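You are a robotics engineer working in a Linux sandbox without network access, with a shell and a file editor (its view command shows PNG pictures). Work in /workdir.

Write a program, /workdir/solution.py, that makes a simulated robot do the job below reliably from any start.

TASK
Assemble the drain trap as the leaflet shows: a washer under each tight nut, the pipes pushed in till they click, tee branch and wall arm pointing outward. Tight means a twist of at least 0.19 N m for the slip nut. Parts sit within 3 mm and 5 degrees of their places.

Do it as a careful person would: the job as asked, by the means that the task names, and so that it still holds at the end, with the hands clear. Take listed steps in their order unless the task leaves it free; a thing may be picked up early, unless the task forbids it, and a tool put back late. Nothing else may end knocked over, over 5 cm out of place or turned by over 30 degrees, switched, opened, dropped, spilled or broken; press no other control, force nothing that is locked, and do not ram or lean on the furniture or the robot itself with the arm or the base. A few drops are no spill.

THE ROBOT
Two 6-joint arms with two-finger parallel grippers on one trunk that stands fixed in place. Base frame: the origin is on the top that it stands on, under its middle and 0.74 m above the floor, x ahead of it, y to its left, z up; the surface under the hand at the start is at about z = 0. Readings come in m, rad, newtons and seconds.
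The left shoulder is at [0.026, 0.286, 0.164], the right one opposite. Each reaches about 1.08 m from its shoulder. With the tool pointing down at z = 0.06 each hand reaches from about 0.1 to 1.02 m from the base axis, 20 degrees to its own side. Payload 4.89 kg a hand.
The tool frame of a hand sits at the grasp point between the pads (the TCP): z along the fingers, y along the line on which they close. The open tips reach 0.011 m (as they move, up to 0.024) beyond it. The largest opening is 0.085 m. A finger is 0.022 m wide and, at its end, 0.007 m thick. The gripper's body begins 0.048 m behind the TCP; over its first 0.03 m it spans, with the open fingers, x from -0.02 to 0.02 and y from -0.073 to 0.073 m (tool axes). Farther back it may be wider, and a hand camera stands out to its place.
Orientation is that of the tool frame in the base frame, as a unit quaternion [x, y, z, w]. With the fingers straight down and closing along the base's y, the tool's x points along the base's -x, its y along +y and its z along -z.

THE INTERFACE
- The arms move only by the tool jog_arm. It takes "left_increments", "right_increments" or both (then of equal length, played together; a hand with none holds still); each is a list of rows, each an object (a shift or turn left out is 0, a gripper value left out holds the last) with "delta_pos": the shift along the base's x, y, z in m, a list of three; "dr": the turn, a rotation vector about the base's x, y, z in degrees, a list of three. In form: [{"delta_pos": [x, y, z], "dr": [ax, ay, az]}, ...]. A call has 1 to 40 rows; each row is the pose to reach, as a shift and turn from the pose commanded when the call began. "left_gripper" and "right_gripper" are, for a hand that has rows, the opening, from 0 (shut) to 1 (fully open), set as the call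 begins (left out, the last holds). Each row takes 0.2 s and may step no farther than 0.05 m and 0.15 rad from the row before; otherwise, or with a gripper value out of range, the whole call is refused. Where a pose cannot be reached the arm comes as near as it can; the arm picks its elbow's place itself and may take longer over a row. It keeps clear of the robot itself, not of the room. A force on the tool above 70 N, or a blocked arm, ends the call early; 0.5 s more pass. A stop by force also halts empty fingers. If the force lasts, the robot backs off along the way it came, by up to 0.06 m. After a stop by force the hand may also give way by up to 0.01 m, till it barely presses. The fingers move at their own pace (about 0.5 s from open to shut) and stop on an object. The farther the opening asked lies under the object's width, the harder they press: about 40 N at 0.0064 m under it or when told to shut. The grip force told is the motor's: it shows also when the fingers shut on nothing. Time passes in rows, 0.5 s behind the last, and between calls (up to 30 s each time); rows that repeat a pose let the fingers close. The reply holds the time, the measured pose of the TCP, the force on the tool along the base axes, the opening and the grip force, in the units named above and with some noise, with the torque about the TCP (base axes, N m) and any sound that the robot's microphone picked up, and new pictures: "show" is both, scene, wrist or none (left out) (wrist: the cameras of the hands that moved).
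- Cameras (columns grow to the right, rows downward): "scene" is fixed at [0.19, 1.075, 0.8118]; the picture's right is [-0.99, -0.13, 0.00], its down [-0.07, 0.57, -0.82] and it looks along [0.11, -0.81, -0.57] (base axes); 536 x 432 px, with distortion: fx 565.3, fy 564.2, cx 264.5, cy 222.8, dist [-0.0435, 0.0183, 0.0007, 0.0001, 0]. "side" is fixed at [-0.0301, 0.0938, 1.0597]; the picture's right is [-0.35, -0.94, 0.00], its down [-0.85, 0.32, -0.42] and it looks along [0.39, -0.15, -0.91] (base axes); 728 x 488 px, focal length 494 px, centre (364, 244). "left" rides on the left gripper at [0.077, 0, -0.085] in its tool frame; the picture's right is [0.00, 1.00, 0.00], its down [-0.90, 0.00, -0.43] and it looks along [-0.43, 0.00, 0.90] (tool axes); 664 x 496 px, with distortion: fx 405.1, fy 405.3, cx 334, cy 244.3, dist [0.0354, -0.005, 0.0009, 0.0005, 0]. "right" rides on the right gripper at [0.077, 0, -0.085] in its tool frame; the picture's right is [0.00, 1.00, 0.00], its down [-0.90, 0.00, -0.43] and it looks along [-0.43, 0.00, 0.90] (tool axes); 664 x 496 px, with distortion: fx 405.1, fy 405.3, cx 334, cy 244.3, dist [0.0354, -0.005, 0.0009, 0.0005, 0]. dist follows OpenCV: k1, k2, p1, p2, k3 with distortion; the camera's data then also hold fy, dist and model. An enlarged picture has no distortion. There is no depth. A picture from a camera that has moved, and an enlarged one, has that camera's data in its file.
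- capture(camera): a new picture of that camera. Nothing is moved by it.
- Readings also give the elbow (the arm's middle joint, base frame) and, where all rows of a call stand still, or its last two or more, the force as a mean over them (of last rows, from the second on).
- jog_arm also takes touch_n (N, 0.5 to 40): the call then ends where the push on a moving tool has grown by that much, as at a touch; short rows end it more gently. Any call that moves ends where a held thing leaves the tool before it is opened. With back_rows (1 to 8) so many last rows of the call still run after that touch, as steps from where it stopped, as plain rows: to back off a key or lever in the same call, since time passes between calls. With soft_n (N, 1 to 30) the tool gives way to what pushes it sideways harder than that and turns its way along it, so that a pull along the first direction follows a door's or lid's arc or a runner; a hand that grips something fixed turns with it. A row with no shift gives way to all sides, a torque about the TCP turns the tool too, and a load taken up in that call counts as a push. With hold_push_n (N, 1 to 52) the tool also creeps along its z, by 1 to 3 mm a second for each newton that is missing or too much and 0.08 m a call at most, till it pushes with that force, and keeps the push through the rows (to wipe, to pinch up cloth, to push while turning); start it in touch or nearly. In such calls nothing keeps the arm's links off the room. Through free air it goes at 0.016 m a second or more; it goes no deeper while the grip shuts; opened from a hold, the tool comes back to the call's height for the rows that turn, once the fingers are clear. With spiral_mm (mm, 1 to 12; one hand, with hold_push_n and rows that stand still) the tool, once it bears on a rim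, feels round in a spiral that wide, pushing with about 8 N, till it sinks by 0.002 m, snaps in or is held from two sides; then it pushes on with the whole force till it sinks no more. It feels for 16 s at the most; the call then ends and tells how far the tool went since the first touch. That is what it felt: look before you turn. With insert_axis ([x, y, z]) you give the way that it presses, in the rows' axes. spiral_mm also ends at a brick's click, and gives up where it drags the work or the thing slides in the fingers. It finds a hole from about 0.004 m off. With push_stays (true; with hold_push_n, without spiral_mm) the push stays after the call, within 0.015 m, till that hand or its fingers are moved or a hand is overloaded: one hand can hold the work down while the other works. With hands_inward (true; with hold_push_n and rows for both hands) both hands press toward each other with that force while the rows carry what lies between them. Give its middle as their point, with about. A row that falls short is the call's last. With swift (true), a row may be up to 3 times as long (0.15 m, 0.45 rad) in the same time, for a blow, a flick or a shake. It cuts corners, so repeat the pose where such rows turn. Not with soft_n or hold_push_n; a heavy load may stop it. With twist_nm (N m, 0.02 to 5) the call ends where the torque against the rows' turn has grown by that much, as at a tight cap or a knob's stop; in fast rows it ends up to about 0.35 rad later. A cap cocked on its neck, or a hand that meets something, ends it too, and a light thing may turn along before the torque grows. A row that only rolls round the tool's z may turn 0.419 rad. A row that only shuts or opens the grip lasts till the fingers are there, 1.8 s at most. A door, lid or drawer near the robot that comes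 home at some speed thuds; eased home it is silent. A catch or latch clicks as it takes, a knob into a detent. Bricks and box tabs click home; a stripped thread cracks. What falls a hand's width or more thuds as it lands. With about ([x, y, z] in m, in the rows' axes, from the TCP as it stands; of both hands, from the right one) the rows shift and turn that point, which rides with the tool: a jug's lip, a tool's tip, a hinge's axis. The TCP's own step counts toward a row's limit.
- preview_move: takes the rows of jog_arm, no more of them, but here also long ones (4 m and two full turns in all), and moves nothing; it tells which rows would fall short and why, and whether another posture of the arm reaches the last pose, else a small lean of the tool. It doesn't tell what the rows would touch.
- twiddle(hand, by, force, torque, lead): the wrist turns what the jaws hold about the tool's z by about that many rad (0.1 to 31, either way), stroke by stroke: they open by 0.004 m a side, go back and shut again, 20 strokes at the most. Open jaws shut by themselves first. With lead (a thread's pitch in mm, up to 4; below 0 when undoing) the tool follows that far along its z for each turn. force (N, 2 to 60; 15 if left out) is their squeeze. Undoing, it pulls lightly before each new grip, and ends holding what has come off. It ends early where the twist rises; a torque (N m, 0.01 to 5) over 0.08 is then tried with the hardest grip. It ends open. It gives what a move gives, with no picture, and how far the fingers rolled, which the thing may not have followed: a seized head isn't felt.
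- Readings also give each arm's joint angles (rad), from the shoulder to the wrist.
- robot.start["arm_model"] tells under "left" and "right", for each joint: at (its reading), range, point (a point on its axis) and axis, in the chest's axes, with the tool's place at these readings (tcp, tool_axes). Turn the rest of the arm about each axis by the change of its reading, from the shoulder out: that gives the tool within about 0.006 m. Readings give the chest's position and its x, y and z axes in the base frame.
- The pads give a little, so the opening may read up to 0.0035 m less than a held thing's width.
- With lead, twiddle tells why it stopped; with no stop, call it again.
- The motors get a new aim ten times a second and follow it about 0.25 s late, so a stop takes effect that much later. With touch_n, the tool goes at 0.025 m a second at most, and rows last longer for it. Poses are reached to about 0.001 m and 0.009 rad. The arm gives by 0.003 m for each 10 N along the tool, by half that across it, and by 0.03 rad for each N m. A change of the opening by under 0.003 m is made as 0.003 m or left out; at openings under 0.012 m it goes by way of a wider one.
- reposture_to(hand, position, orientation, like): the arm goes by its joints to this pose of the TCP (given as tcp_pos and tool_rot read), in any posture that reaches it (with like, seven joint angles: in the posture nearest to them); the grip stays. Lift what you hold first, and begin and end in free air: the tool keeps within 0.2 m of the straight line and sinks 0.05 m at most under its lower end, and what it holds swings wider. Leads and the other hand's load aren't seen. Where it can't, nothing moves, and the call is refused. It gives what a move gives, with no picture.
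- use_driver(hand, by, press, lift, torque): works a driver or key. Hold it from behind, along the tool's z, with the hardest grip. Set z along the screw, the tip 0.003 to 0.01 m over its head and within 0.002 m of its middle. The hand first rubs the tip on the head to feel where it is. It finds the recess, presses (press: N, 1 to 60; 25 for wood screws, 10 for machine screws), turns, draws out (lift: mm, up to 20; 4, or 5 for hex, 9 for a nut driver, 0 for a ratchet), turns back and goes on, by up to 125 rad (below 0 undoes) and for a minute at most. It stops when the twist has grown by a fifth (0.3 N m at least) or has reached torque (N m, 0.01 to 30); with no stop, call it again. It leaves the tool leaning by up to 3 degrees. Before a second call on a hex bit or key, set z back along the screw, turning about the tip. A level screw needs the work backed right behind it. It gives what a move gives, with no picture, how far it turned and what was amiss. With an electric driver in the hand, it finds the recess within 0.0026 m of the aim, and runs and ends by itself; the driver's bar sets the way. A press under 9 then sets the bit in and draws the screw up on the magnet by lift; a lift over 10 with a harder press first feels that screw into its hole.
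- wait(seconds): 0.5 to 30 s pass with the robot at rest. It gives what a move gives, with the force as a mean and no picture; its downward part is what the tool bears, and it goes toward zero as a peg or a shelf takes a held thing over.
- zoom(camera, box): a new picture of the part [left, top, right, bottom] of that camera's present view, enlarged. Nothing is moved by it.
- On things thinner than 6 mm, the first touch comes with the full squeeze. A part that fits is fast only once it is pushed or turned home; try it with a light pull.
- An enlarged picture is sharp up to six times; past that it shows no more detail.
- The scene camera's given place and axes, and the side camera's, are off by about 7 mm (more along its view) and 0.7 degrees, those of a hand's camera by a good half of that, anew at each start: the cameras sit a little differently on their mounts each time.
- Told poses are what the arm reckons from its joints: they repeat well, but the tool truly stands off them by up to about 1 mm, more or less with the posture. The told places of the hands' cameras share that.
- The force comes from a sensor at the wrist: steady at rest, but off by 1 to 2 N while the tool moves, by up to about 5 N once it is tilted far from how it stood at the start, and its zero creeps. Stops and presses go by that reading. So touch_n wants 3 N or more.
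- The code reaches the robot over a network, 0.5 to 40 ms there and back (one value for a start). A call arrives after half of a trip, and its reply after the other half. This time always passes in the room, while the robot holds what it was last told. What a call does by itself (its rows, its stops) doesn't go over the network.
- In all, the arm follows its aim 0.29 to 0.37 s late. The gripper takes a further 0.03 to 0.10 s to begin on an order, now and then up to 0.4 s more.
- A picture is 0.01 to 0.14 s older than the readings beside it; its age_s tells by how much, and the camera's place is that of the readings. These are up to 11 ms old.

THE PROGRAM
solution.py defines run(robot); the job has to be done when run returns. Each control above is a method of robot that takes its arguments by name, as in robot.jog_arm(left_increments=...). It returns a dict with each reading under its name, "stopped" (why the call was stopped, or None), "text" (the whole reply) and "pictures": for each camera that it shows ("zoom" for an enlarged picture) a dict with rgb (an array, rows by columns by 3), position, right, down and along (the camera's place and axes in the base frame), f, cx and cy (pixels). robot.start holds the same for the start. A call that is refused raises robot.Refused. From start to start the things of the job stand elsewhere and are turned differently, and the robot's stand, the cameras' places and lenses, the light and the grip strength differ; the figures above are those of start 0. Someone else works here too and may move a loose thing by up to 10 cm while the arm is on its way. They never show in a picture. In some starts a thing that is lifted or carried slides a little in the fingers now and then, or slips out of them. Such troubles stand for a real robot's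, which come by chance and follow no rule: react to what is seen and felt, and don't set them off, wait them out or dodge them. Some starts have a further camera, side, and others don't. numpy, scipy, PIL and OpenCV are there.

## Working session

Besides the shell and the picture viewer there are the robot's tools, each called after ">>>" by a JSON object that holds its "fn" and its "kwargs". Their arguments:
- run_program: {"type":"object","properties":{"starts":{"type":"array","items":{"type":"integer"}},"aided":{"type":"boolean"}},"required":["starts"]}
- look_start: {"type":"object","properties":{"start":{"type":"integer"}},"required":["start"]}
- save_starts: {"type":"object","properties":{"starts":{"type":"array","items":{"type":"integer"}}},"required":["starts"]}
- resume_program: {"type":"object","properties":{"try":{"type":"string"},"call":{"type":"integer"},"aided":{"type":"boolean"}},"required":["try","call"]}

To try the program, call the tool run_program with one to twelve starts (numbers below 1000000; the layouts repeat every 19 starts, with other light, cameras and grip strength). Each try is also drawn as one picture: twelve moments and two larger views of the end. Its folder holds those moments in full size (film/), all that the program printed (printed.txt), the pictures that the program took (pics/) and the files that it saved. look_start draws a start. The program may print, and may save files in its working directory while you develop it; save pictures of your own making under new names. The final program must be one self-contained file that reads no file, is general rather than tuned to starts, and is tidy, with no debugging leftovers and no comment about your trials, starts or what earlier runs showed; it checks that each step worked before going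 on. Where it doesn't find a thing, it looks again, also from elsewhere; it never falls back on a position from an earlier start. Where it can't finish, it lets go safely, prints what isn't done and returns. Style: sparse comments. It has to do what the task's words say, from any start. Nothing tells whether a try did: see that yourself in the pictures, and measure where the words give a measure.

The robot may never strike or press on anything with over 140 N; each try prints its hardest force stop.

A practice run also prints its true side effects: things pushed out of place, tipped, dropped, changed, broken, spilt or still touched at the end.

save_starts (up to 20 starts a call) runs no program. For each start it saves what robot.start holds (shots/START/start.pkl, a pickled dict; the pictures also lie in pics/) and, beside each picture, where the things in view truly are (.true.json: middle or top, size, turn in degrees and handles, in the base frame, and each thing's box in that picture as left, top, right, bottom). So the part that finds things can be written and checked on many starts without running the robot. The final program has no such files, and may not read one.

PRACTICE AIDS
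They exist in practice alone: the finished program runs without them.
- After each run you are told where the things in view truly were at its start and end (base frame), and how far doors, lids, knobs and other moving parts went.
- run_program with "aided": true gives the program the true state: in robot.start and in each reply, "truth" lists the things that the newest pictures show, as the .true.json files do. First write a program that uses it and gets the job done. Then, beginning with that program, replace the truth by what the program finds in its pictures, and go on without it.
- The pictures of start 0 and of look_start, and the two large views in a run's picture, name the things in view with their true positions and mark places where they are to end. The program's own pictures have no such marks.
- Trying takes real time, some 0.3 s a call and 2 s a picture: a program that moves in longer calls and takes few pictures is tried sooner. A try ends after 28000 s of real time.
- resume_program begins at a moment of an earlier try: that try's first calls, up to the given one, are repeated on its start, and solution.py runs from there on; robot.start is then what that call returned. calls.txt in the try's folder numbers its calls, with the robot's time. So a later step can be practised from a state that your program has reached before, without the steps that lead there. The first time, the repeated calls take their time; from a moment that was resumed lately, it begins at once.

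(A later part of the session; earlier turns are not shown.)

```bash
cd /workdir && cat src/d_shapes.py src/e_find.py src/f_scene.py
```

```text
SEATED, FREE, FALLEN = range(3)


def socket(shape, x=0, z=0):
    at = vec(x, 0, z)
    shape.rim(25.05, 0, origin=at).rim(22.8, 0, origin=at).rim(19.45, -2.7, LIGHTER, origin=at)
    return shape.bulk(22.8, 25, at, at - 3 * UP).bulk(0, 25, at - 3.3 * UP, at - 23.5 * UP)


def washer(state, z=0):
    at, shape = z * UP, Shape()
    shape.rim(22.1, 0, -REDDER, -1, at).rim(19.47, -0.5, REDDER, 1, at).rim(19.72, -9, REDDER, -1, at)
    return shape.rim(22.15, -6.3 if state == SEATED else -9, -REDDER, 1, at).bulk(19.6, 22.0, at, at - 9 * UP)


def nut(state, z=0):
    at, shape = z * UP, Shape()
    shape.rim(20.85, 0, origin=at).rim(27.75, -0.3, origin=at)
    if state == FALLEN:
        shape.rim(19.7, -2.3).rim(26.2, -20).rim(28.6, -20).flanks(np.linspace((0, 0, -2), (0, 0, -18), 8), 28.3)
    else:
        shape.rim(19.8, -1, origin=at).rim(28.5, -20, outline=1, origin=at, n=30)
    return shape.bulk(20.3, 27.5, at, at - 3 * UP).bulk(25.8, 27.8, at - UP, at - 20 * UP)


def spigot(shape, top, bottom, state):
    """The plain lower end of a pipe, part of which a holder or a socket hides."""
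    if state == SEATED:
        return shape.pipe(19.1, (0, 0, top), (0, 0, bottom + 36), 12)
    shape.pipe(19.1, (0, 0, top), (0, 0, bottom), 12 if state == FREE else int((top - bottom) / 2.5))
    return shape.rim(19.0, bottom, outline=1, n=80 if state == FREE else 40)


def tee(state):
    at, x = vec(0, 0, -46.5), vec(1, 0, 0)
    if state == FALLEN:
        shape = Shape().rim(25, 0).pipe(24.7, (0, 0, 0), (0, 0, -23.7), 10).pipe(22.55, (0, 0, -23.7), (0, 0, -66.5), 18)
    else:
        shape = socket(Shape()).rim(25, -23.7, outline=1, n=30).pipe(22.55, (0, 0, -23.7), (0, 0, -66.5), 8)
    n = 36 if state == FALLEN else 60
    shape.rim(22.55, -66.5, outline=1, n=30).pipe(21.5, at + 32 * x, at + 52 * x).bulk(0, 19, at, at + 32 * x)
    return spigot(shape.rim(21.5, 32, origin=at, axis=x, n=n).rim(21.5, 52, origin=at, axis=x, n=n), -66.5, -110, state)


def wall_arm(state):
    a = np.radians(np.linspace(0, 90, 21))[:, None]
    bend = 35 * np.hstack([1 - np.cos(a), 0 * a, np.sin(a) - 1])
    shape = Shape().flanks(bend, 19.1).pipe(19.1, (35, 0, 0), (135, 0, 0), 8 if state == FREE else 30)
    if state != FREE:
        shape.rim(19.1, 135, axis=vec(1, 0, 0))
    for i in range(0, 20, 4):
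        shape.bulk(0, 19, bend[i], bend[i + 4])
    return spigot(shape, -35, -90, state)


def tailpiece(state):
    shape = Shape().rim(22.55, 0).rim(*((22.55, -3) if state == FALLEN else (16.9, 0)))
    return spigot(shape.bulk(0, 22.5, (0, 0, 0), (0, 0, -3)), -3, -85, state)


def board(shape):
    for out, along, half, wide in ((vec(1, 0, 0), vec(0, 1, 0), 95, 75), (vec(0, 1, 0), vec(1, 0, 0), 75, 95)):
        for sign in (1, -1):
            for z, outline in ((-100, -1), (-118, 1)):
                middle = sign * half * out + z * UP
                shape.line(middle - 0.9 * wide * along, middle + 0.9 * wide * along, sign * out, -WARMER, outline)
    for x in (-46, 46):
        shape.bulk(0, 24, (x, 0, -23), (x, 0, -70))
    return shape.bulk(0, 34, (-46, 0, -70), (46, 0, -70))


SOCKET = socket(Shape())
SEALED = washer(SEATED, 6.3).rim(25.05, 0).bulk(0, 25, (0, 0, -3.3), (0, 0, -23.5))
NUTTED = nut(SEATED, 9)
BOARD = board(Shape())
BARE_TRAP = socket(socket(Shape(), -46), 46)
TRAY_FLOOR, TRAY_RIM, BOARD_TOP, HOLDER_TOP, TRAP_TOP, NUT_TIGHT = 0.004, 0.012, 0.018, 0.034, 0.118, 0.009
ALL_ROUND = [(offset, 0) for offset in range(0, 360, 15)]


class Kind:
    """A kind of part, in mm. Its frame has z up its axis and x along its branch; length runs from there to its lower end.
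    It meets mouth on its socket, sinks in by travel and rests at that height over it. Slices (x, z, radius) enclose it.
    Taken from the top or from the side, it has a width, the fingers reach down it by a bite, and the hand may be turned
    round it by certain offsets, each at a cost."""

    def __init__(self, name, count, draw, length, mouth, travel, rest, slices, top, side, pitches):
        self.name, self.count, self.mouth, self.top, self.side, self.pitches = name, count, mouth, top, side, pitches
        self.length, self.travel, self.rest, self.width = np.array([length, travel, rest, top[0]]) * MM
        self.opening = self.width + 0.014
        self.slices = np.array(slices) * MM
        self.is_pipe, self.keyed = length > 50, self.slices[:, 0].any()
        self.seated, self.free, self.fallen = shapes = [draw(state) for state in (SEATED, FREE, FALLEN)]
        self.shape = self.seated if self.is_pipe else self.free
        for shape in shapes:
            shape.kind = self


WASHER = Kind('washer', 3, washer, 9, SOCKET, 3, 6.2, [(0, 0, 22.5), (0, -9, 22.5)],
              top=(44.2, 5.4, ALL_ROUND), side=(44.2, 5.4, ALL_ROUND), pitches=(0, 8, 16, 24, 32, -8, -16))
NUT = Kind('slip nut', 3, nut, 20, SEALED, 11, 15, [(0, 0, 29), (0, -20, 29)],
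           top=(56, 14, ALL_ROUND), side=(56, 19, ALL_ROUND), pitches=(0, 8, 16, 24, 32, 40, -8, -16))
TEE = Kind('tee', 1, tee, 110, NUTTED, 33, 86,
           [(0, 0, 25), (0, -22, 25), (0, -44, 23), (0, -66, 23), (0, -88, 19), (0, -110, 19), (37, -47, 23)],
           top=(48.5, 22, [(180 + s * a, cost) for s in (1, -1) for a, cost in ((45, 0), (75, 0.5), (105, 1.5), (135, 3))]),
           side=(48.5, 22, ALL_ROUND), pitches=(0, 8))
WALL_ARM = Kind('wall arm', 1, wall_arm, 90, NUTTED, 33, 66,
                [(0, -35, 19), (0, -62, 19), (0, -90, 19), (10, -8, 22)] + [(x, 0, 20) for x in range(30, 126, 19)],
                top=(38.1, 38, [(0, 0), (180, 30)]),
                side=(38.1, 60, [(s * a, abs(a - 90) / 10) for s in (1, -1) for a in (80, 90, 100, 110)]), pitches=(0, 8, -8))
TAILPIECE = Kind('tailpiece', 1, tailpiece, 85, NUTTED, 33, 61, [(0, 0, 23), (0, -28, 19), (0, -56, 19), (0, -85, 19)],
                 top=(45, 16, ALL_ROUND), side=(38.1, 48, ALL_ROUND), pitches=(0, 8, 16))
KINDS = (WASHER, NUT, WALL_ARM, TEE, TAILPIECE)


class Plan:
    """A picture redrawn as seen from above, true to scale at height z."""

    def __init__(self, pic, z, cell=1.0 * MM, margin=0.0):
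        self.cell = cell
        xs, ys = np.arange(BENCH_X[0] - margin, BENCH_X[1] + margin, cell), np.arange(*BENCH_Y, cell)
        self.places = np.stack([*np.meshgrid(xs, ys, indexing='ij'), np.full((len(xs), len(ys)), z)], -1)
        uv = pic.project(self.places)
        self.seen = pic.inside(uv)
        image = channels(pic)
        if cell * pic.scale(pic.p + (pic.p[2] - z) * pic.R[:, 2]) > 1.5:
            image = cv2.GaussianBlur(image, (0, 0), 0.5 * cell * pic.f[0] / (pic.p[2] - z))
        self.image = sample(image, uv)

    def peaks(self, score, floor, count, apart):
        score, found = np.where(self.seen, score, -1.0), []
        while len(found) < count and score.max() > floor:
            i, j = np.unravel_index(score.argmax(), score.shape)
            found.append((float(score[i, j]), self.places[i, j], (i, j)))
            k = int(apart / self.cell)
            score[max(i - k, 0):i + k + 1, max(j - k, 0):j + k + 1] = -1.0
        return found

    def offsets(self, reach):
        k = int(reach / self.cell)
        return np.mgrid[-k:k + 1, -k:k + 1] * self.cell

    def mean_over(self, image, weights):
        return cv2.filter2D(image.astype(np.float32), -1, weights.astype(np.float32), borderType=cv2.BORDER_CONSTANT)

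    def grain(self, weights=(1, 1, 1)):
        """The direction across the edge at each place, as a complex number of twice its angle."""
        gx, gy = (cv2.Sobel(self.image, cv2.CV_32F, *d) / 8 * weights for d in ((0, 1), (1, 0)))
        return np.sum((gx + 1j * gy) ** 2, -1) / (np.sum(gx * gx + gy * gy, -1) + 0.02 ** 2) * self.seen

    def agreement(self, grain, pattern):
        return self.mean_over(grain.real, pattern.real) + self.mean_over(grain.imag, pattern.imag)

    def rings(self, radii):
        """How well edges run round each place at these radii."""
        x, y = self.offsets(max(radii) + 3 * MM)
        band = sum(np.exp(-0.5 * ((np.hypot(x, y) - r) / (0.8 * MM)) ** 2) for r in radii)
        return self.agreement(self.grain(), band / band.sum() * np.exp(2j * np.arctan2(y, x)))

    def outlines(self, grain, thing):
        """How well the thing's edges, seen from straight above, fit with its middle at each place."""
        eye = thing.middle + 2 * UP
        points, tangents, _ = thing.edges(eye)
        across = -(tangents[:, 0] + 1j * tangents[:, 1]) ** 2 * ~thing.hides(eye, points)
        k = int(thing.shape.size / self.cell) + 15
        pattern = np.zeros((2 * k + 1, 2 * k + 1), complex)
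        np.add.at(pattern, tuple(np.round((points - eye)[:, :2] / self.cell).astype(int).T + k), across / np.abs(across).sum())
        return self.agreement(grain, gaussian_filter(pattern, 0.8))

    def oblongs(self, image, length, width, margin, least=False):
        """For each place, the best contrast of an oblong there with its two flanks, and that oblong's heading."""
        x, y = self.offsets(np.hypot(length, width) / 2 + 1.5 * margin)
        scores, yaws = [], np.arange(0, 180, 5.0)
        for yaw in yaws:
            c, s = heading(yaw)[:2]
            u, v = np.abs(x * c + y * s) - length / 2, y * c - x * s
            if least:
                bands = [(u < 0) & (np.abs(sign * v - width / 2 - d * margin / 2) < margin / 2) for sign in (1, -1) for d in (-1, 1)]
                a, b, c, d = (self.mean_over(image, band / band.sum()) for band in bands)
                scores.append(np.minimum(a - b, c - d))
            else:
                edge = np.maximum(u, np.abs(v) - width / 2)
                inner, outer = (edge < 0) & (edge > -margin), (edge > 0) & (edge < margin)
                scores.append(self.mean_over(image, inner / inner.sum() - outer / outer.sum()))
        return np.max(scores, 0), yaws[np.argmax(scores, 0)]


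def tint(pic):
    """The colour of grey things in this picture."""
    image = channels(pic)[::4, ::4].reshape(-1, 3)
    return np.median(image[image[:, 0] > np.median(image[:, 0])], 0)


def guess_board(pic):
    plan = Plan(pic, BOARD_TOP, 3 * MM)
    wood = np.clip((plan.image - tint(pic)) @ WARMER / 0.3, 0, 1) * plan.seen
    score, yaw = plan.oblongs(wood, 0.19, 0.15, 0.015)
    return [Thing(BOARD, vec(*p[:2], TRAP_TOP), rz(yaw[at])) for _, p, at in plan.peaks(score, 0.3, 2, 0.1)]


def guess_parts(pic, kind):
    z = TRAY_FLOOR + kind.length
    if kind is WALL_ARM:
        plan = Plan(pic, z, 2 * MM)
        score, yaw = plan.oblongs(plan.image @ vec(1, 1, 0), 0.12, 0.038, 0.01, least=True)
        return [(p - 0.06 * heading(a), a) for _, p, at in plan.peaks(score, 0.1, 2, 0.04) for a in (yaw[at], yaw[at] + 180)]
    plan = Plan(pic, z)
    if kind is WASHER:
        r = np.hypot(*plan.offsets(0.032))
        ring, beside = np.abs(r - 0.021) < 0.0025, np.abs(np.abs(r - 0.021) - 0.008) < 0.002
        found = plan.peaks(plan.mean_over(plan.image[..., 1], ring / ring.sum() - beside / beside.sum()), 0.12, 5, 0.03)
    else:
        radii = {NUT: (0.02, 0.0278), TEE: (0.0195, 0.025), TAILPIECE: (0.017, 0.0225)}[kind]
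        found = plan.peaks(plan.rings(radii), 0.33, 6, 0.02)
    return [(p, 0.0) for _, p, _ in found]


def best_heading(pic, thing):
    def score(yaw):
        return Sight(pic, Thing(thing.shape, thing.p, rz(yaw))).scores(np.zeros((1, 3)), 1.5 * MM)[0]
    return max(np.arange(0, 360, 6.0), key=score)


def rough_parts(pic, kind):
    """Things in the picture that may be parts of this kind."""
    for p, yaw in guess_parts(pic, kind):
        part = Thing(kind.shape, p, rz(yaw))
        if kind is WALL_ARM:
            part = locate([pic], part, span=(30, 6, 0), turn=(0, 0, 4), axes=part.R)
        part = locate([pic], part, span=(5, 5, 3), turn=(0, 0, 4 * (kind is WALL_ARM)))
        if kind is TEE and part.share > 0.25:
            part = locate([pic], Thing(kind.shape, part.p, rz(best_heading(pic, part))), span=(2, 2, 2), turn=(0, 0, 6))
        if part.share > 0.28:
            yield part


def fallen_parts(pic, before, kind):
    """Things that may be parts of this kind, lying anyhow, and that an earlier picture does not show."""
    if kind.is_pipe:
        heights, cell = (0.022,), 2 * MM
        rests = [rz(yaw) @ ry(90) @ rz(roll) for yaw in np.arange(0, 360, 7.5) for roll in (90, -90)[:1 + kind.keyed]]
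    else:
        heights, cell = (0.014, 0.07, 0.125), 1.25 * MM
        rests = [np.eye(3)] + [rz(yaw) @ ry(25) for yaw in range(0, 360, 45)] + [rz(yaw) @ ry(90) for yaw in range(0, 180, 15)]
    weights, found = (0, 1, 0) if kind is WASHER else (1, 1, 1), []
    for z in heights:
        plan = Plan(pic, z, cell, 0.1)
        grain = plan.grain(weights) - Plan(before, z, cell, 0.1).grain(weights)
        scores = np.array([plan.outlines(grain, Thing(kind.fallen, np.zeros(3), R)) for R in rests])
        for score, p, at in plan.peaks(scores.max(0), 0.42, 4, 0.03):
            R = rests[scores[:, at[0], at[1]].argmax()]
            found.append((score, Thing(kind.fallen, p - R @ kind.fallen.middle, R)))
    return [part for _, part in sorted(found, key=lambda pair: -pair[0])]


def variants(part):
    """The ways in which a part may lie that looks like this from afar."""
    kind = part.kind
    if not kind.is_pipe:
        part = Thing(kind.fallen, part.p, part.R)
        rests = [np.eye(3)] + [rz(yaw) @ ry(tilt) for tilt, step in ((12, 60), (24, 30), (36, 30)) for yaw in range(0, 360, step)]
        rests += [R @ ry(180) for R in rests if kind is NUT]
        rests += [rz(yaw) @ ry(tilt) for yaw in range(0, 360, 12) for tilt in (70, 90) if 50 < part.tilt < 130]
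    elif part.shape is kind.fallen:
        level = rz(bearing(part.axis))[:, 1]
        rests = [rz(yaw + flip) @ rot(level * np.radians(tilt)) @ part.R @ rz(roll * (20 if kind is TEE else 8))
                 for flip in (0, 180)[:2 - kind.keyed] for yaw in (-4, 0, 4) for tilt in range(-16, 17, 8)
                 for roll in (range(-2, 3) if kind.keyed else [0])]
    else:
        rests = [part.R @ rz(yaw) @ ry(tilt) for yaw in (-8, 0, 8) for tilt in (0, 6)]
    return [part.turned(R) for R in rests]


def roughness(pic, points, part):
    """How much the picture shows, other than the part, at these points."""
    points = points[~part.hides(pic.p, points) & ~pic.fingers.hides(pic.p, points) & pic.inside(pic.project(points))]
    if len(points) < 20:
        return 0.1
    steps = np.array([(1, 0, 0), (-1, 0, 0), (0, 1, 0), (0, -1, 0)]) * MM
    a, b, c, d = sample(channels(pic), pic.project(points + steps[:, None]))
    return float(np.mean(np.clip(np.linalg.norm(np.hstack([a - b, c - d]), axis=1) / 0.15 - 0.3, 0, 1)))


def in_line(eye, a, b):
    """Whether one place lies behind the other as seen from the eye."""
    return np.linalg.norm(np.cross(a - eye, unit(b - eye))) < 0.025


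HAND_BODY = [(0, 0, -90, 38), (0, 0, -125, 42), (0, 0, -160, 45), (0, 0, -200, 45), (0, 0, -242, 55), (77, 0, -97, 28), (50, 0, -118, 25)]


def hand_balls(opening):
    """The hand as balls (x, y, z, radius) in the tool frame."""
    tip, y = tip_reach(opening) / MM, opening / 2 / MM
    balls = list(HAND_BODY)
    for s in (1, -1):
        balls += [(x, s * (y + 4), tip - z, 4.5) for x in (-7, 0, 7) for z in (4.5, 13)]
        balls += [(0, s * (y + 11), tip - 29, 12), (0, s * (y + 15), tip - 55, 16), (0, s * (46 + 0.24 * y), -66, 19)]
    return np.array(balls) * MM


def fingertips(pose, opening):
    return pose.world([(0, sign * (opening / 2 + 4 * MM), tip_reach(opening)) for sign in (1, -1)])


def base_gap(pose):
    """How much room the hand has to spare beside the other arm's base."""
    balls = np.array([(0, 0, -20, 149), (0, 0, -100, 142), (0, 0, -180, 145), (0, 0, -242, 118),
                      (77, 0, -111, 101), (0, 70, -50, 120), (0, -70, -50, 120)]) * MM
    d = pose.world(balls[:, :3]) - OTHER_BASE
    return np.min(np.hypot(np.hypot(d[:, 0], d[:, 1]), np.maximum(d[:, 2], 0)) - balls[:, 3])


def clutter_height(x):
    """Beyond the work, the bench holds other people's things."""
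    return np.clip((x - 0.37) * 1.6, 0, 0.28)


class Scene:
    """What stands on the bench and what the hand holds, and the ways that keep the hand clear of it."""

    def __init__(self, arm):
        self.arm = arm
        self.trap = None
        self.loose, self.fitted, self.homes = [], [], []
        self.held = None
        self.balked = []

    def assembly(self):
        return [part.on(self.trap) for part in self.fitted]

    def listed(self, kind):
        return [part for part in self.loose + self.assembly() if part.kind is kind]

    @contextmanager
    def supposing(self, part):
        """The scene as it would be with an empty hand and this part in it."""
        held, self.held = self.held, None
        self.loose.append(part)
        try:
            yield
        finally:
            self.loose.remove(part)
            self.held = held

    def part_at(self, seat, kind):
        return next((part for part in self.fitted if part.kind is kind and np.linalg.norm(part.p - seat.p - kind.rest * UP) < 0.02), None)

    def columns(self, but=None):
        """Everything in the way as upright columns (x, y, radius, top), except for what stands at one place."""
        if not self.trap:
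            return np.zeros((1, 4))
        low = np.array([(x, 0, 0.037, 0.062) for x in (-0.025, 0, 0.025)]
                       + [(x, y, 0.028, BOARD_TOP) for x in np.linspace(-0.07, 0.07, 5) for y in (-0.05, 0, 0.05)])
        low[:, :2] = self.trap.p[:2] + low[:, :2] @ self.trap.R[:2, :2].T
        groups = [(p, [(*p[:2], 0.026, TRAP_TOP)]) for p in self.trap.world([[-0.046, 0, 0], [0.046, 0, 0]])]
        for home in self.homes:
            if home.kind.is_pipe:
                groups.append((home.p, [(*home.p[:2], 0.024, HOLDER_TOP)]))
            if home.kind is WALL_ARM:
                groups.append((home.p, [(*home.world([0.108, 0, 0])[:2], 0.02, home.p[2] - 0.015)]))
        for part in self.loose + self.assembly():
            middles, radii, rises = part.slices()
            groups.append((part.p, np.column_stack([middles[:, :2], radii, middles[:, 2] + rises])))
        return np.vstack([low] + [rows for p, rows in groups if but is None or flat(p - but) > 0.012])

    def bodies(self, pose, opening):
        """The hand and its load as rounded discs: middles, radii of the discs, roundings."""
        balls = hand_balls(opening)
        rows = np.column_stack([pose.world(balls[:, :3]), np.zeros(len(balls)), balls[:, 3]])
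        if self.held:
            middles, radii, rises = self.held.on(pose).slices()
            rows = np.vstack([rows, np.column_stack([middles, radii - rises, rises])])
        return rows[:, :3], rows[:, 3], rows[:, 4]

    def cost(self, pose, opening, columns, room=12 * MM):
        """How awkward a pose is among these columns; infinite where it is out of reach or touches something."""
        posture = Posture(self.arm, pose)
        wrist, end, elbow, roll, stretch = posture.wrist, posture.end, posture.elbow, posture.roll, posture.stretch
        if abs(roll) > MAX_ROLL or not 0.15 < stretch < 0.805:
            return np.inf
        p, disc, round_ = self.bodies(pose, opening)
        p, disc, round_ = np.vstack([posture.forearm(), p]), np.append(np.zeros(9), disc), np.append(np.full(9, 0.06), round_)
        columns = np.vstack([columns, MAST])
        beside = np.linalg.norm(p[:, None, :2] - columns[:, :2], axis=2) - columns[:, 2] - disc[:, None]
        above = p[:, 2:] - columns[:, 3]
        gap = (np.hypot(np.maximum(beside, 0), np.maximum(above, 0)) - round_[:, None]).min()
        gap = min(gap, np.min((p[:, 2] - round_)[:9 + len(HAND_BODY)]) - TRAY_RIM)
        if gap < 1.5 * MM:
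            return np.inf
        clutter = np.max(clutter_height(p[:, 0] + disc + 0.7 * round_) - (p[:, 2] - round_))
        shelf = max(min(joint[0] + 0.06 - SHELF_X, joint[2] + 0.06 - SHELF_Z) for joint in (wrist, end, elbow))
        excess = np.array([(room - gap) / (0.4 * room), clutter / 0.015, shelf / 0.01, (0.005 - base_gap(pose)) / 0.003,
                           (abs(roll) - 130) / 30, (0.18 - stretch) / 0.02, (stretch - 0.76) / 0.02])
        ends = np.vstack([wrist, fingertips(pose, opening)])
        balked = sum(12 * np.exp(-np.sum((ends - at) ** 2, 1).min() / 0.017 ** 2) for at in self.balked)
        return np.sum(np.maximum(excess, 0) ** 2) + balked + self.crowding(pose)

    def crowding(self, pose):
        """How awkwardly near the held part comes to the arm's own shoulder, which the robot does not see to."""
        if not self.held:
            return 0.0
        middles, radii, _ = self.held.on(pose).slices()
        gap = np.min(np.linalg.norm(middles - Posture(self.arm, pose).upper_arm()[:, None], axis=2) - radii) - 0.07
        return max((0.02 - gap) / 0.005, 0) ** 2

    def safe_height(self, pose, opening, margin=0.022):
        p, disc, round_ = self.bodies(pose, opening)
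        columns = self.columns()
        near = np.linalg.norm(p[:, None, :2] - columns[:, :2], axis=2) < columns[:, 2] + (disc + round_ + margin)[:, None]
        floor = np.maximum(np.max(near * columns[:, 3], 1), TRAP_TOP) + margin
        floor = np.maximum(floor, clutter_height(p[:, 0] + disc + round_))
        return pose.p[2] + np.max(floor - (p[:, 2] - round_))

    def lifted(self, pose):
        return pose.at(max(pose.p[2], self.safe_height(pose, self.arm.width)))

    def routes(self, goal):
        """Ways up, across and down to the goal, the best first."""
        start, ways = self.arm.aim, []
        ts = np.linspace(0, 1, int(np.clip(max(flat(goal.p - start.p) / 0.03, start.turn_to(goal) / 0.25) + 2, 2, 24)))
        for bow in (0.0, 0.07, 0.13):
            way = [start.toward(goal, t).moved(vec(bow * np.sin(np.pi * t), 0, 0)) for t in ts]
            z = np.array([self.lifted(pose).p[2] for pose in way])
            z = np.maximum.reduce([z, np.append(z[1:], 0), np.append(0, z[:-1])])
            z = np.minimum(np.maximum.accumulate(z), np.maximum.accumulate(z[::-1])[::-1])
            ways.append([pose.at(height) for pose, height in zip(way, z)] + [goal])
        return sorted(ways, key=lambda way: int(max(map(self.crowding, way))))

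    def reach(self, options, opening=None):
        """Takes (cost, poses) options, goes to the first pose of the best one whose poses can all be reached, and returns it."""
        options = [option for option in options if option[0] < np.inf]
        costs = np.array([option[0] for option in options])
        wrists = np.array([Posture(self.arm, option[1][-1]).wrist for option in options])
        for _ in range(min(len(options), 30)):
            i = int(costs.argmin())
            poses = options[i][1]
            for way in self.routes(poses[0]):
                if self.arm.can(*way, *poses[1:]):
                    self.arm.go(*way, opening=opening)
                    return options[i]
            note('  no', show(poses[-1]), 'cost %.1f' % costs[i], self.arm.why[:150].replace('\n', ' '))  #DEV
            costs += 2 * np.exp(-np.sum((wrists - wrists[i]) ** 2, 1) / 0.03 ** 2)
            costs[i] = np.inf
        raise Trouble('the place is out of reach')

    def look(self, target, distance, pitch=25, yaws=None, spread=0.3):
        """Brings the hand's camera to bear on the target, from the first of the yaws if it can."""
        arm, columns, options = self.arm, self.columns(), []
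        yaws = arm.aim.yaw + np.array([0, -30, 30, -60, 60, -100, 100, -140, 140, -180, 180]) if yaws is None else yaws
        for i, yaw in enumerate(yaws):
            for change in (0, -10, 10, -25):
                poses = [looking_at(target, yaw, distance + more, pitch + change) for more in np.arange(0, 0.25, 0.02)]
                for pose in [pose for pose in poses if self.safe_height(pose, arm.width) <= pose.p[2]][:1]:
                    farther = np.linalg.norm(pose.p - poses[0].p)
                    options.append((spread * i + abs(change) / 10 + farther / 0.06 + self.cost(pose, arm.width, columns), [pose]))
        self.reach([option for option in options if option[0] < 25])
```

```bash
cd /workdir && cat src/g_eyes.py src/h_hand.py
```

```text
class Eyes:
    """Finds the trap and the parts with the working hand's camera."""

    def __init__(self, scene):
        self.scene, self.arm = scene, scene.arm
        self.before = {}

    def survey(self, places=(0.25, 0.0, -0.27), yaws=(-170, 0)):
        """Pictures of the bench, one after the other, each with the name of its view."""
        for yaw in yaws:
            for y in places:
                try:
                    self.scene.look(vec(0.24 if yaw else 0.29, y, 0), 0.4, 15, yaw + np.array([0, -20, 20, 45]), 1.0)
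                except Trouble:
                    continue
                yield (yaw, y), self.arm.picture()
            places = places[::-1]

    def find_board(self):
        for _, pic in self.survey((-0.03, 0.2, -0.25), (0, -170)):
            for board in guess_board(pic):
                board = locate([pic], board, self.scene.assembly(), span=(8, 8, 0), turn=(0, 0, 4))
                note(' board found', show(board))  #DEV
                if board.share > 0.3:
                    return board
        raise Trouble('the trap is not to be seen')

    def calibrate(self):
        """Works out how the camera sits on the hand, and where the trap is, from views of its sockets."""
        trap, seen = self.scene.trap, []
        for yaw, distance, pitch in ((0, 0.22, 25), (90, 0.19, 0), (-30, 0.3, 20), (-90, 0.19, 5), (-130, 0.26, -10), (-190, 0.2, 15)):
            try:
                self.scene.look(trap.p, distance, pitch, yaw + np.array([0, -20, 20, -40]))
            except Trouble:
                continue
            pic = self.arm.zoom(trap.p, 0.085)
            found = locate([pic], Thing(BARE_TRAP, trap.p, trap.R), span=(18, 18, 6), turn=(0, 0, 3))
            note(' cal', show(self.arm.pose), show(found))  #DEV
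            if found.share > 0.45:
                seen.append((pic, (found.p - pic.p) @ pic.R, wrap(found.yaw - trap.yaw)))
        if len(seen) < 4:
            raise Trouble('the sockets are not to be seen')
        spread = np.array([0.004, 0.004, 0.005, 0.007, 0.007, 0.007, 0.02, 0.02, 0.001, 3.0])

        def model(x):
            x = x * spread
            for pic, _, _ in seen:
                pic.correct(x[:6])
            return [(pic, Thing(BARE_TRAP, trap.p + x[6:9], rz(trap.yaw + x[9])), ()) for pic, _, _ in seen]

        def misses(x):
            return np.concatenate([x] + [np.append(((thing.p - pic.p) @ pic.R - at) / vec(0.4, 0.4, 1.5) / MM, x[9] * spread[9] - turn)
                                         for (pic, thing, _), (_, at, turn) in zip(model(x), seen)])

        fit = Fit(model, 10, x=least_squares(misses, np.zeros(10), loss='soft_l1').x)
        note('calibrated', fit.x[:3] * spread[:3] * 1e3, np.degrees(fit.x[3:6] * spread[3:6]).round(2).tolist(), show(model(fit.x)[0][1]), 'share %.2f' % fit.share)  #DEV
        if fit.share < 0.45:
            raise Trouble('the views of the sockets do not agree')
        self.arm.mount[:] = fit.x[:6] * spread[:6]
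        self.scene.trap = model(fit.x)[0][1]

    def label_on(self, side, turn):
        """Whether a grey label covers the middle of this long side of the wooden board; None if the view does not tell."""
        trap, arm = self.scene.trap, self.arm
        face = trap.world([0, side * 0.075, -0.109])
        try:
            self.scene.look(face, 0.28, -8, wrap(trap.yaw - side * 90 + 55) - 55 + turn + np.array([0, -20, 20, -40, 40]))
        except Trouble:
            return None
        pic, warmth = arm.zoom(face, 0.09), []
        xs, zs = np.arange(-92, 93, 2.0), np.arange(-113, -104, 2.0)
        for grid in ((xs, [60 * side, 68 * side], [-100]), (xs[abs(xs) > 79], [75 * side], zs), (xs[abs(xs) < 68], [75 * side], zs)):
            points = trap.world(np.stack(np.meshgrid(*grid), -1).reshape(-1, 3) * MM)
            clear = pic.inside(pic.project(points)) & ~pic.fingers.hides(pic.p, points)
            if clear.sum() < 20:
                return None
            warmth.append(np.median(sample(channels(pic), pic.project(points[clear])) @ WARMER))
        top, ends, middle = warmth
        note(' label', side, show(arm.pose), np.array(warmth) * 100)  #DEV
        if abs(top - ends) < 0.1 and (ends - middle > 0.15 or abs(ends - middle) < 0.07):
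            return bool(ends - middle > 0.15)
        return None

    def orient_trap(self):
        """Seen from the board's label, socket A is the left one."""
        trap = self.scene.trap
        far = 1 if trap.R[0, 1] > 0 else -1
        for side, turn in ((far, 0), (-far, 0), (far, 30), (-far, -30)):
            labelled = self.label_on(side, turn)
            if labelled is not None:
                self.scene.trap = Thing(BARE_TRAP, trap.p, rz(trap.yaw + 180 * (labelled == (side > 0))))
                return
        raise Trouble('the label of the board is not to be seen')

    def list_parts(self):
        """Looks the bench over for the parts as they are laid out. Each must show in two views, which tells its height."""
        scene, seen = self.scene, []
        sockets = [scene.trap.world([x, 0, z]) for x in (-0.046, 0.046) for z in (-0.03, 0)]
        for view, pic in self.survey():
            self.before[view] = pic
            for part in (part for kind in KINDS for part in rough_parts(pic, kind)):
                if not any(in_line(pic.p, p, part.p) for p in sockets) and not any(
                        other.kind is part.kind and other.share > 0.85 and flat(other.p - part.p) < 0.015 for other in seen):
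                    seen.append(self.measure(part, (3, 3, 3), (0, 0, 3 * part.kind.keyed)))
                    note('     ?', part.kind.name, show(part), show(seen[-1]))  #DEV

        def second_best(part):
            return sorted([0, 0] + [locate([pic], part, span=(3, 3, 3)).share for pic in self.before.values()])[-2]

        scene.loose = []
        ranked = sorted(((part, second_best(part)) for part in seen if part.share > 0.55), key=lambda pair: -pair[0].share - pair[1])
        for part, support in ranked:
            if support > 0.3 and len(scene.listed(part.kind)) < part.kind.count and all(flat(other.p - part.p) > 0.04 for other in scene.loose):
                scene.loose.append(part)
                note('  ', part.kind.name, show(part), '%.2f' % support)  #DEV
        scene.homes = list(scene.loose)

    def glance(self, guess):
        """How a part would lie there, by one enlarged picture; the distance to it stays uncertain."""
        pic = self.arm.zoom(guess.middle, guess.shape.size + 0.02)
        part = likeliest([pic], variants(guess), (12, 12, 24), frame_of(pic.p - guess.middle))
        part.ray = pic.p - part.middle
        note('  glance', part.kind.name, show(guess), '->', show(part))  #DEV
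        return part

    def examine(self, part):
        """The whole pose of a part, from two close views."""
        pics = []
        for pitch, turns in ((25, (0, -30, 30, -60, 60, -100, 100, -140, 140)), (5, (-90, 90, -60, 60, -130, 130, 180, -180, 0))):
            self.scene.look(part.middle, 0.17 + part.shape.size, pitch, self.arm.aim.yaw + np.array(turns))
            pics.append(self.arm.zoom(part.middle, part.shape.size + 0.03))
        part = likeliest(pics, variants(part), (3, 3, 21), frame_of(part.ray))
        note('  examined', part.kind.name, show(part))  #DEV
        return part

    def sightings(self, kind, hint):
        """Whatever may be an unlisted part of this kind: first where the hint has it, then all over the bench."""
        scene = self.scene
        places = sorted((0.25, 0.0, -0.27), key=lambda y: abs(y - self.arm.aim.p[1]))
        if hint:
            with suppress(Trouble):
                scene.look(hint.middle, 0.26, 15)
                yield self.glance(hint)
        for view, pic in self.survey(places):
            known, parts = [part.middle for part in scene.listed(kind)], []
            known += [vec(*home.p[:2], HOLDER_TOP) for home in scene.homes if home.kind.is_pipe and not kind.is_pipe]
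            for guess in fallen_parts(pic, self.before.get(view, pic), kind)[:4] + list(rough_parts(pic, kind)):
                if not any(in_line(pic.p, p, guess.middle) for p in known):
                    parts.append(self.glance(guess))
                    known += [guess.middle] * int(parts[-1].share > 0.6)
            yield from sorted(parts, key=lambda part: -part.share)

    def search(self, kind, hint=None):
        """Lists anew a part that has slipped from the fingers or is not where it was."""
        scene, found, tried = self.scene, [], []
        for part in self.sightings(kind, hint):
            if part.share < 0.45 or any(np.linalg.norm(part.middle - p) < 0.006 for p in tried):
                continue
            tried.append(part.middle)
            with suppress(Trouble):
                part = self.examine(part)
                if not any(np.linalg.norm(part.middle - other.middle) < 0.006 for other in scene.listed(kind)):
                    found.append(part)
            if found and found[-1].share > 0.56:
                break
        scene.loose += sorted((part for part in found if part.share > 0.45), key=lambda part: part.share)[-1:]

    def recheck_trap(self):
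        scene, arm = self.scene, self.arm
        scene.look(scene.trap.p - 0.1 * UP, 0.36, 20)
        in_the_way = scene.assembly() + ([scene.held.on(arm.pose)] if scene.held else [])
        board = locate([arm.picture()], Thing(BOARD, scene.trap.p, scene.trap.R), in_the_way, span=(8, 8, 0), turn=(0, 0, 4))
        note(' board', show(board))  #DEV
        if board.share < 0.4:
            board = self.find_board()
            note(' board anew', show(board))  #DEV
        turn = wrap(2 * (board.yaw - scene.trap.yaw)) / 2
        if flat(board.p - scene.trap.p) > 2.5 * MM or abs(turn) > 1.2:
            scene.trap = Thing(BARE_TRAP, vec(*board.p[:2], scene.trap.p[2]), rz(scene.trap.yaw + turn))

    def measure(self, thing, span, turn=(0, 0, 0), axes=np.eye(3), others=()):
        pic = self.arm.zoom(thing.middle, thing.shape.size + (max(span) + 3) * MM)
        return locate([pic], thing, others, span, turn, axes)

    def measure_held(self, slack):
        """Looks how the part sits between the fingers; slack (mm) is how far it may have slid."""
        scene, pose = self.scene, self.arm.pose
        guess, y = scene.held.on(pose), pose.R[:, 1]
        axes = np.stack([unit(np.cross(y, UP)), y, unit(np.cross(np.cross(y, UP), y))], 1)
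        part = self.measure(guess, (slack, 1.5, slack), (0.7, slack, 3 * guess.kind.keyed), axes)
        least = 0.45
        if part.share < 0.6 and slack > 5:
            pivot = pose.world([0, 0, 0.011])
            swung = [Thing(guess.shape, pivot + R @ (guess.p - pivot), R @ guess.R @ rz(roll))
                     for R in (rot(y * np.radians(a)) for a in range(-90, 91, 9)) for roll in (0, -15, 15)[:1 + 2 * guess.kind.keyed]]
            best = max((locate(part.pics, other, (), (10, 1.5, 10), (0.7, 6, 6), axes) for other in swung), key=lambda other: other.share)
            if best.share > part.share + 0.06:
                part, least = best, 0.6
        note(' held', show(part), 'change', (part.within(pose).p - scene.held.p) * 1e3)  #DEV
        if part.share > least:
            scene.held = part.within(pose)
        return part.share > least


def holding(held, part, near_yaw):
    """The tool pose at which a part that sits in the hand like held stands like part."""
    R = part.R @ held.R.T
    return Pose.of(part.p - R @ held.p, R, near_yaw)


class Grip:
    """A way to hold a part: the hand is turned round its axis by offset and pitched against it (degrees).
    Past 45 degrees it takes the part from the side, past 90 from below."""

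    def __init__(self, kind, offset, pitch=0):
        self.sideways, self.inverted = 45 < abs(pitch) <= 90, abs(pitch) > 90
        self.width, bite = np.array((kind.side if self.sideways else kind.top)[:2]) * MM
        c, s = np.cos(np.radians(pitch)), abs(np.sin(np.radians(pitch)))
        crossing = vec(-7 * MM * np.sign(pitch) * c, 0, tip_reach(self.width) - 10 * MM * s * s)
        depth = bite - (11 - 7 * abs(c) + 10 * s * abs(c)) * s * MM
        pose = Pose.pitched(-(kind.length - depth if self.inverted else depth) * UP, offset, pitch)
        self.held = Thing(kind.free, np.zeros(3)).within(pose.moved(-pose.R @ crossing))
        self.play = min(bite / 3, 4 * MM)

    def on(self, part, near_yaw=0.0):
        return holding(self.held, part, near_yaw)


def grips_for(part):
    """The grips that suit a part as it lies, with their costs."""
    kind, pitches = part.kind, []
    if part.tilt < 70:
        pitches += [(pitch, kind.top, abs(pitch) / (8 if pitch > 0 else 4)) for pitch in kind.pitches]
    if 30 < part.tilt < 140:
        pitches += [(pitch, kind.side, cost) for pitch, cost in ((55, 8), (65, 7), (75, 9), (90, 13))]
    if part.tilt > 110 and kind is NUT:
        pitches += [(pitch, kind.top, 12 + cost) for pitch, cost in ((140, 0), (148, 1), (156, 4), (-116, 0), (-124, 0), (-132, 2))]
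    return [(Grip(kind, offset, pitch), cost + extra) for pitch, way, cost in pitches for offset, extra in way[2]]


class Hand:
    """Takes, carries and sets down parts."""

    def __init__(self, eyes):
        self.eyes, self.scene, self.arm = eyes, eyes.scene, eyes.arm
        self.kind, self.grip, self.gripped = WASHER, None, 0.0

    def snags(self, part, pose):
        """The cost of what the close views of a fallen part show where the fingertips would come down."""
        x, y = np.mgrid[-13:14:2, 0:11:2].reshape(2, -1) * MM
        opening = part.kind.opening
        tips = [pose.world(np.column_stack([x, sign * (opening / 2 + y), 0 * x + tip_reach(opening)])) for sign in (1, -1)]
        return 30 * sum(roughness(part.pics[0], points, part) for points in tips)

    def ways_to_take(self, part, end=None, detour=20):
        """A grip with which the wrist cannot bring the part to its end costs detour more."""
        scene, kind, fallen = self.scene, part.kind, part.shape is part.kind.fallen
        columns, at_end = scene.columns(part.p), scene.columns(end and end.p)
        middles, _, rises = part.slices()
        for grip, cost in grips_for(part):
            pose = grip.on(part)
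            if np.linalg.norm(pose.lean) > 66 or fingertips(pose, grip.width)[:, 2].min() < np.min(middles[:, 2] - rises) + 2 * MM:
                continue
            cost += (np.linalg.norm(pose.lean) / 25) ** 2 + 20 * pose.R[2, 1] ** 2 + (self.snags(part, pose) - 40 if fallen else 0)
            for pose in pose.spun():
                extra = abs(pose.yaw + 60) / 200 + scene.cost(pose, kind.opening, columns)
                if extra < np.inf and end and kind.keyed and not grip.sideways:
                    lasts = grip.on(end).spun() if detour < np.inf else [grip.on(end, pose.yaw)]
                    extra += min([scene.cost(last, kind.width, at_end) for last in lasts] + [detour])
                if extra < np.inf:
                    yield cost + extra, [scene.lifted(pose), pose], part, grip

    def close_on(self, ways, kind):
        """Closes the fingers on the part that is easiest to take, and returns it as listed."""
        scene, arm, self.kind = self.scene, self.arm, kind
        _, (_, pose), listed, grip = scene.reach(ways, kind.opening)
        fallen = listed.shape is kind.fallen

        def sight(part, span, turn, least):
            seen = self.eyes.measure(part, span, turn * np.array([fallen, fallen, fallen or kind.keyed]))
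            note('take', kind.name, show(arm.pose), 'part', show(seen))  #DEV
            if seen.share < least:
                if listed in scene.loose:
                    scene.loose.remove(listed)
                raise Missing(kind, listed)
            part = seen if seen.share > 0.45 else part
            return part, grip.on(part, pose.yaw)

        part, pose = sight(listed, (8, 8, 3), 3 if fallen else 6, 0.35 if fallen else 0.5)
        arm.go(pose.at(arm.aim.p[2]))
        if not arm.move(pose, step=0.005, touch_n=6):
            short = arm.pose.p[2] - pose.p[2]
            note(' short', short * 1e3, arm.force, arm.torque.tolist())  #DEV
            if short > grip.play:
                scene.balked += list(fingertips(pose, kind.opening))
                arm.go(scene.lifted(arm.aim), step=0.01)
                sight(part, (3, 3, 3), 2, 0.45)
                raise Trouble(f'the fingers cannot get round the {kind.name}')
            arm.shift(0.7 * MM * UP)
        elif np.linalg.norm(arm.pose.p - arm.aim.p) > 2.5 * MM:
            scene.balked.append(Posture(arm, arm.aim).wrist)
            raise Trouble(f'the {kind.name} is out of reach')
        part, pose = sight(part, (4, 4, 1), 1 if fallen else 2, 0.25)
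        if flat(pose.p - arm.pose.p) > 0.9 * MM:
            arm.move(pose.at(arm.aim.p[2]), step=0.001, touch_n=6)
        arm.grip(grip.width - 0.012)
        note(' closed', show(arm.pose), arm.width * 1e3, arm.force, arm.reply['left_gripper_force'])  #DEV
        if abs(arm.width - grip.width) > 4 * MM:
            arm.grip(kind.opening)
            scene.balked += list(fingertips(pose, kind.opening))
            raise Trouble(f'the fingers have missed the {kind.name}')
        listed.p, listed.R = part.p, part.R
        scene.held = Thing(kind.fallen if grip.sideways or grip.inverted else kind.free, part.p, part.R).within(arm.pose)
        scene.held.p[1] = 0
        self.grip, self.gripped = grip, arm.width
        return listed

    def lift_out(self):
        """Lifts the part just taken, on a slant if it would else come up under the arm's shoulder."""
        scene, arm = self.scene, self.arm
        arm.go(arm.aim.moved(0.035 * UP), step=0.008)

        def awkwardness(top):
            return max(scene.cost(arm.aim.toward(top, t), arm.width, columns) for t in np.linspace(0.1, 1, 8)) + 20 * flat(top.p - arm.aim.p)

        if any(scene.crowding(arm.aim.toward(scene.lifted(arm.aim), t)) for t in np.linspace(0, 1, 6)):
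            columns = scene.columns()
            tops = [scene.lifted(arm.aim.moved(out * heading(yaw))) for out in (0.05, 0.1, 0.16) for yaw in range(-90, 91, 30)]
            arm.go(next((top for top in sorted(tops, key=awkwardness) if arm.can(top)), arm.aim), step=0.01)

    def pick(self, kind, parts, end=None):
        self.scene.loose.remove(self.close_on([way for part in parts for way in self.ways_to_take(part, end)], kind))
        self.lift_out()
        if self.grip.inverted:
            raise Missing(kind, self.lay_down())
        if self.grip.sideways:
            self.arm.go(self.scene.lifted(self.arm.aim))
            self.eyes.measure_held(10)

    def has_part(self):
        return bool(self.scene.held) and self.arm.width > self.gripped - 8 * MM

    def vacant(self, kinds):
        """The places on the trays that parts of these kinds have left."""
        return [home for home in self.scene.homes if home.kind in kinds
                and all(part is not home and flat(part.middle - home.p) > 0.055 for part in self.scene.loose)]

    def lay_down(self):
        """Lays the held part on its side, to be taken anew, and returns it as it should lie."""
        scene, arm, held = self.scene, self.arm, self.scene.held
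        columns, options = scene.columns(), []
        pitch = wrap(2 * np.degrees(np.arctan2(held.axis[2], held.axis[0]))) / 2
        places = [(home.p[:2], 0) for home in self.vacant((NUT, WASHER))]
        for place, extra in places + [((x, y), 3) for x in (0.2, 0.28, 0.36) for y in np.arange(-0.2, 0.45, 0.06)]:
            for yaw in range(-270, 180, 20):
                pose = Pose.pitched(np.zeros(3), yaw, pitch)
                pose = pose.moved(vec(*place, TRAY_FLOOR + held.kind.width / 2) - pose.world(held.middle))
                cost = extra + scene.cost(pose, arm.width, columns, 0.025) + flat(pose.p - arm.aim.p)
                if cost < np.inf:
                    options.append((cost + scene.crowding(pose.moved(0.08 * UP)), [scene.lifted(pose), pose]))
        pose = scene.reach(options)[1][1]
        arm.move(pose.moved(0.02 * UP), step=0.005, touch_n=5) and arm.move(pose.moved(-0.008 * UP), step=0.002, touch_n=3)
        part = held.on(arm.pose)
        note(' laid', show(arm.pose), show(part), arm.stopped)  #DEV
        arm.shift(0.4 * MM * UP)
        self.let_go()
        return part

    def bring(self, end, yaws, aside):
        """Brings the held part upright over its end, or that far aside of it, at the best of the (yaw, cost) pairs."""
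        scene, width, options = self.scene, self.arm.width, []
        columns, at_end = scene.columns(), scene.columns(end)
        for yaw, extra in yaws or [(yaw, 0) for yaw in range(0, 360, 20)]:
            for pose in holding(scene.held, Thing(None, end, rz(yaw)), 0).spun():
                cost = extra + scene.cost(pose, width, at_end) + abs(pose.yaw + 60) / 100
                if cost == np.inf:
                    continue
                first = scene.lifted(pose.moved(aside * heading(pose.yaw)))
                way = [first, pose.at(max(first.p[2], scene.lifted(pose).p[2])), pose]
                cost += scene.cost(first, width, columns)
                with scene.supposing(scene.held.on(pose)):
                    way += [self.drawn_back(pose), scene.lifted(self.drawn_back(pose))]
                    cost += max(scene.cost(after, self.kind.opening, at_end) for after in way[-2:])
                options.append((cost, way, yaw))
        return scene.reach(options)[2]

    def lower(self, end, yaw, travel, ground):
        """Lowers the held part by travel to its end, feeling for the opening if it lands on a rim, but not so far that the
        fingertips would come below ground. Returns how much of that way is left."""
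        scene, arm = self.scene, self.arm

        def above(height):
            return holding(scene.held, Thing(None, end + height * UP, rz(yaw)), arm.aim.yaw)

        def gap():
            if not self.has_part():
                raise Missing(scene.held.kind)
            note('  gap', (arm.pose.p - above(0).p) * 1e3, arm.force, bool(arm.stopped))  #DEV
            return arm.pose.p[2] - above(0).p[2]

        arm.go(above(0).at(max(arm.aim.p[2], above(travel + 0.014).p[2])), above(travel + 0.014))
        self.eyes.measure_held(3)
        corners = above(0).world([(x, 0, tip_reach(arm.width)) for x in (-0.011, 0.011)])
        short = max(ground - corners[:, 2].min(), -0.005)
        if short > travel / 2:
            arm.move(above(short + 0.5 * MM), step=0.002, touch_n=3)
            return max(gap() - short - MM, 0)
        arm.go(above(travel + 0.003))
        for touch in (3, 5):
            on_rim = not arm.move(above(travel - 0.006), step=0.001, touch_n=touch) and gap() > travel - min(0.004, travel / 2)
            if not on_rim:
                break
        if on_rim:
            arm.jog([arm.aim] * 3, hold_push_n=8, spiral_mm=3 + self.grip.sideways, insert_axis=[0, 0, -1])
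            arm.move(above(0).moved(arm.pose.p - above(0).p), turn=0.02)
            note('  spiral', arm.reply['text'][-160:].replace('\n', ' | '))  #DEV
        elif not arm.stopped or gap() > 0.004:
            if arm.move(above(short if self.kind.is_pipe else -0.004), step=0.002, touch_n=5) and (short < -0.004 or not self.kind.is_pipe):
                gap()
                raise Shifted()
        return gap()

    def set_in(self, seat, yaws=None):
        """Sets the held part into its seat and keeps hold of it; returns where it is to end, and its yaw."""
        scene, kind = self.scene, self.scene.held.kind
        mouth = Thing(kind.mouth, scene.trap.world(seat.p))
        yaw = self.bring(mouth.p + kind.rest * UP, yaws, 0 if self.grip.sideways else 0.058)
        if not self.grip.sideways:
            held = [scene.held.on(self.arm.pose)]
            seen = self.eyes.measure(mouth, (8, 8, 1), others=held)
            note(' seat', show(self.arm.pose), show(seen), 'change', (seen.p - mouth.p) * 1e3)  #DEV
            if seen.share < 0.45 and kind is NUT and locate(seen.pics, Thing(SOCKET, mouth.p), held, (8, 8, 1)).share > 0.7:
                scene.fitted.remove(scene.part_at(seat, WASHER))
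                raise Missing(WASHER)
            if seen.share < 0.45:
                raise Shifted()
            mouth = seen
        axis = scene.held.axis
        if not self.eyes.measure_held(10) or axis @ scene.held.axis < np.cos(np.radians(12)):
            raise Trouble(f'the {kind.name} is askew in the fingers')
        end = mouth.p + kind.rest * UP
        gap = self.lower(end, yaw, kind.travel, mouth.p[2] + {WASHER: 0, NUT: -0.02}.get(kind, NUT_TIGHT + MM))
        if gap > kind.travel - min(0.008, kind.travel / 2):
            raise Trouble(f'the {kind.name} does not go in')
        return end, yaw

    def drawn_back(self, pose):
        return pose.moved(-(0.05 if pose.sideways else self.kind.top[1] * MM + 0.02) * pose.R[:, 2])

    def let_go(self):
        scene, arm = self.scene, self.arm
        arm.resume()
        arm.grip(max(self.kind.opening, arm.width))
        scene.held = None
        if not arm.move(self.drawn_back(arm.aim), step=0.01):
            arm.go(scene.lifted(arm.aim), step=0.01)

    def put_down(self, home=None):
        """Sets the held part down at this place on a tray, else at the nearest free one of its kind."""
        scene, kind = self.scene, self.scene.held.kind
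        if self.grip.sideways or self.grip.inverted:
            return self.eyes.search(kind, self.lay_down())
        home = home or min(self.vacant([kind]), key=lambda home: flat(home.p - self.arm.aim.p), default=None)
        if not home:
            raise Trouble(f'there is no room for the {kind.name}')
        end = vec(*home.p[:2], TRAY_FLOOR + kind.length)
        yaw = self.bring(end, [(home.yaw, 0)] * int(kind.keyed), 0.0)
        self.eyes.measure_held(10)
        if not kind.is_pipe:
            self.arm.move(holding(scene.held, Thing(None, end - 0.005 * UP, rz(yaw)), self.arm.aim.yaw), step=0.004, touch_n=3)
        elif self.lower(end, yaw, 0.027, HOLDER_TOP + MM) > 0.012:
            raise Trouble(f'the {kind.name} cannot be set down')
        scene.loose.append(Thing(kind.shape, end, rz(yaw)))
        self.let_go()
```

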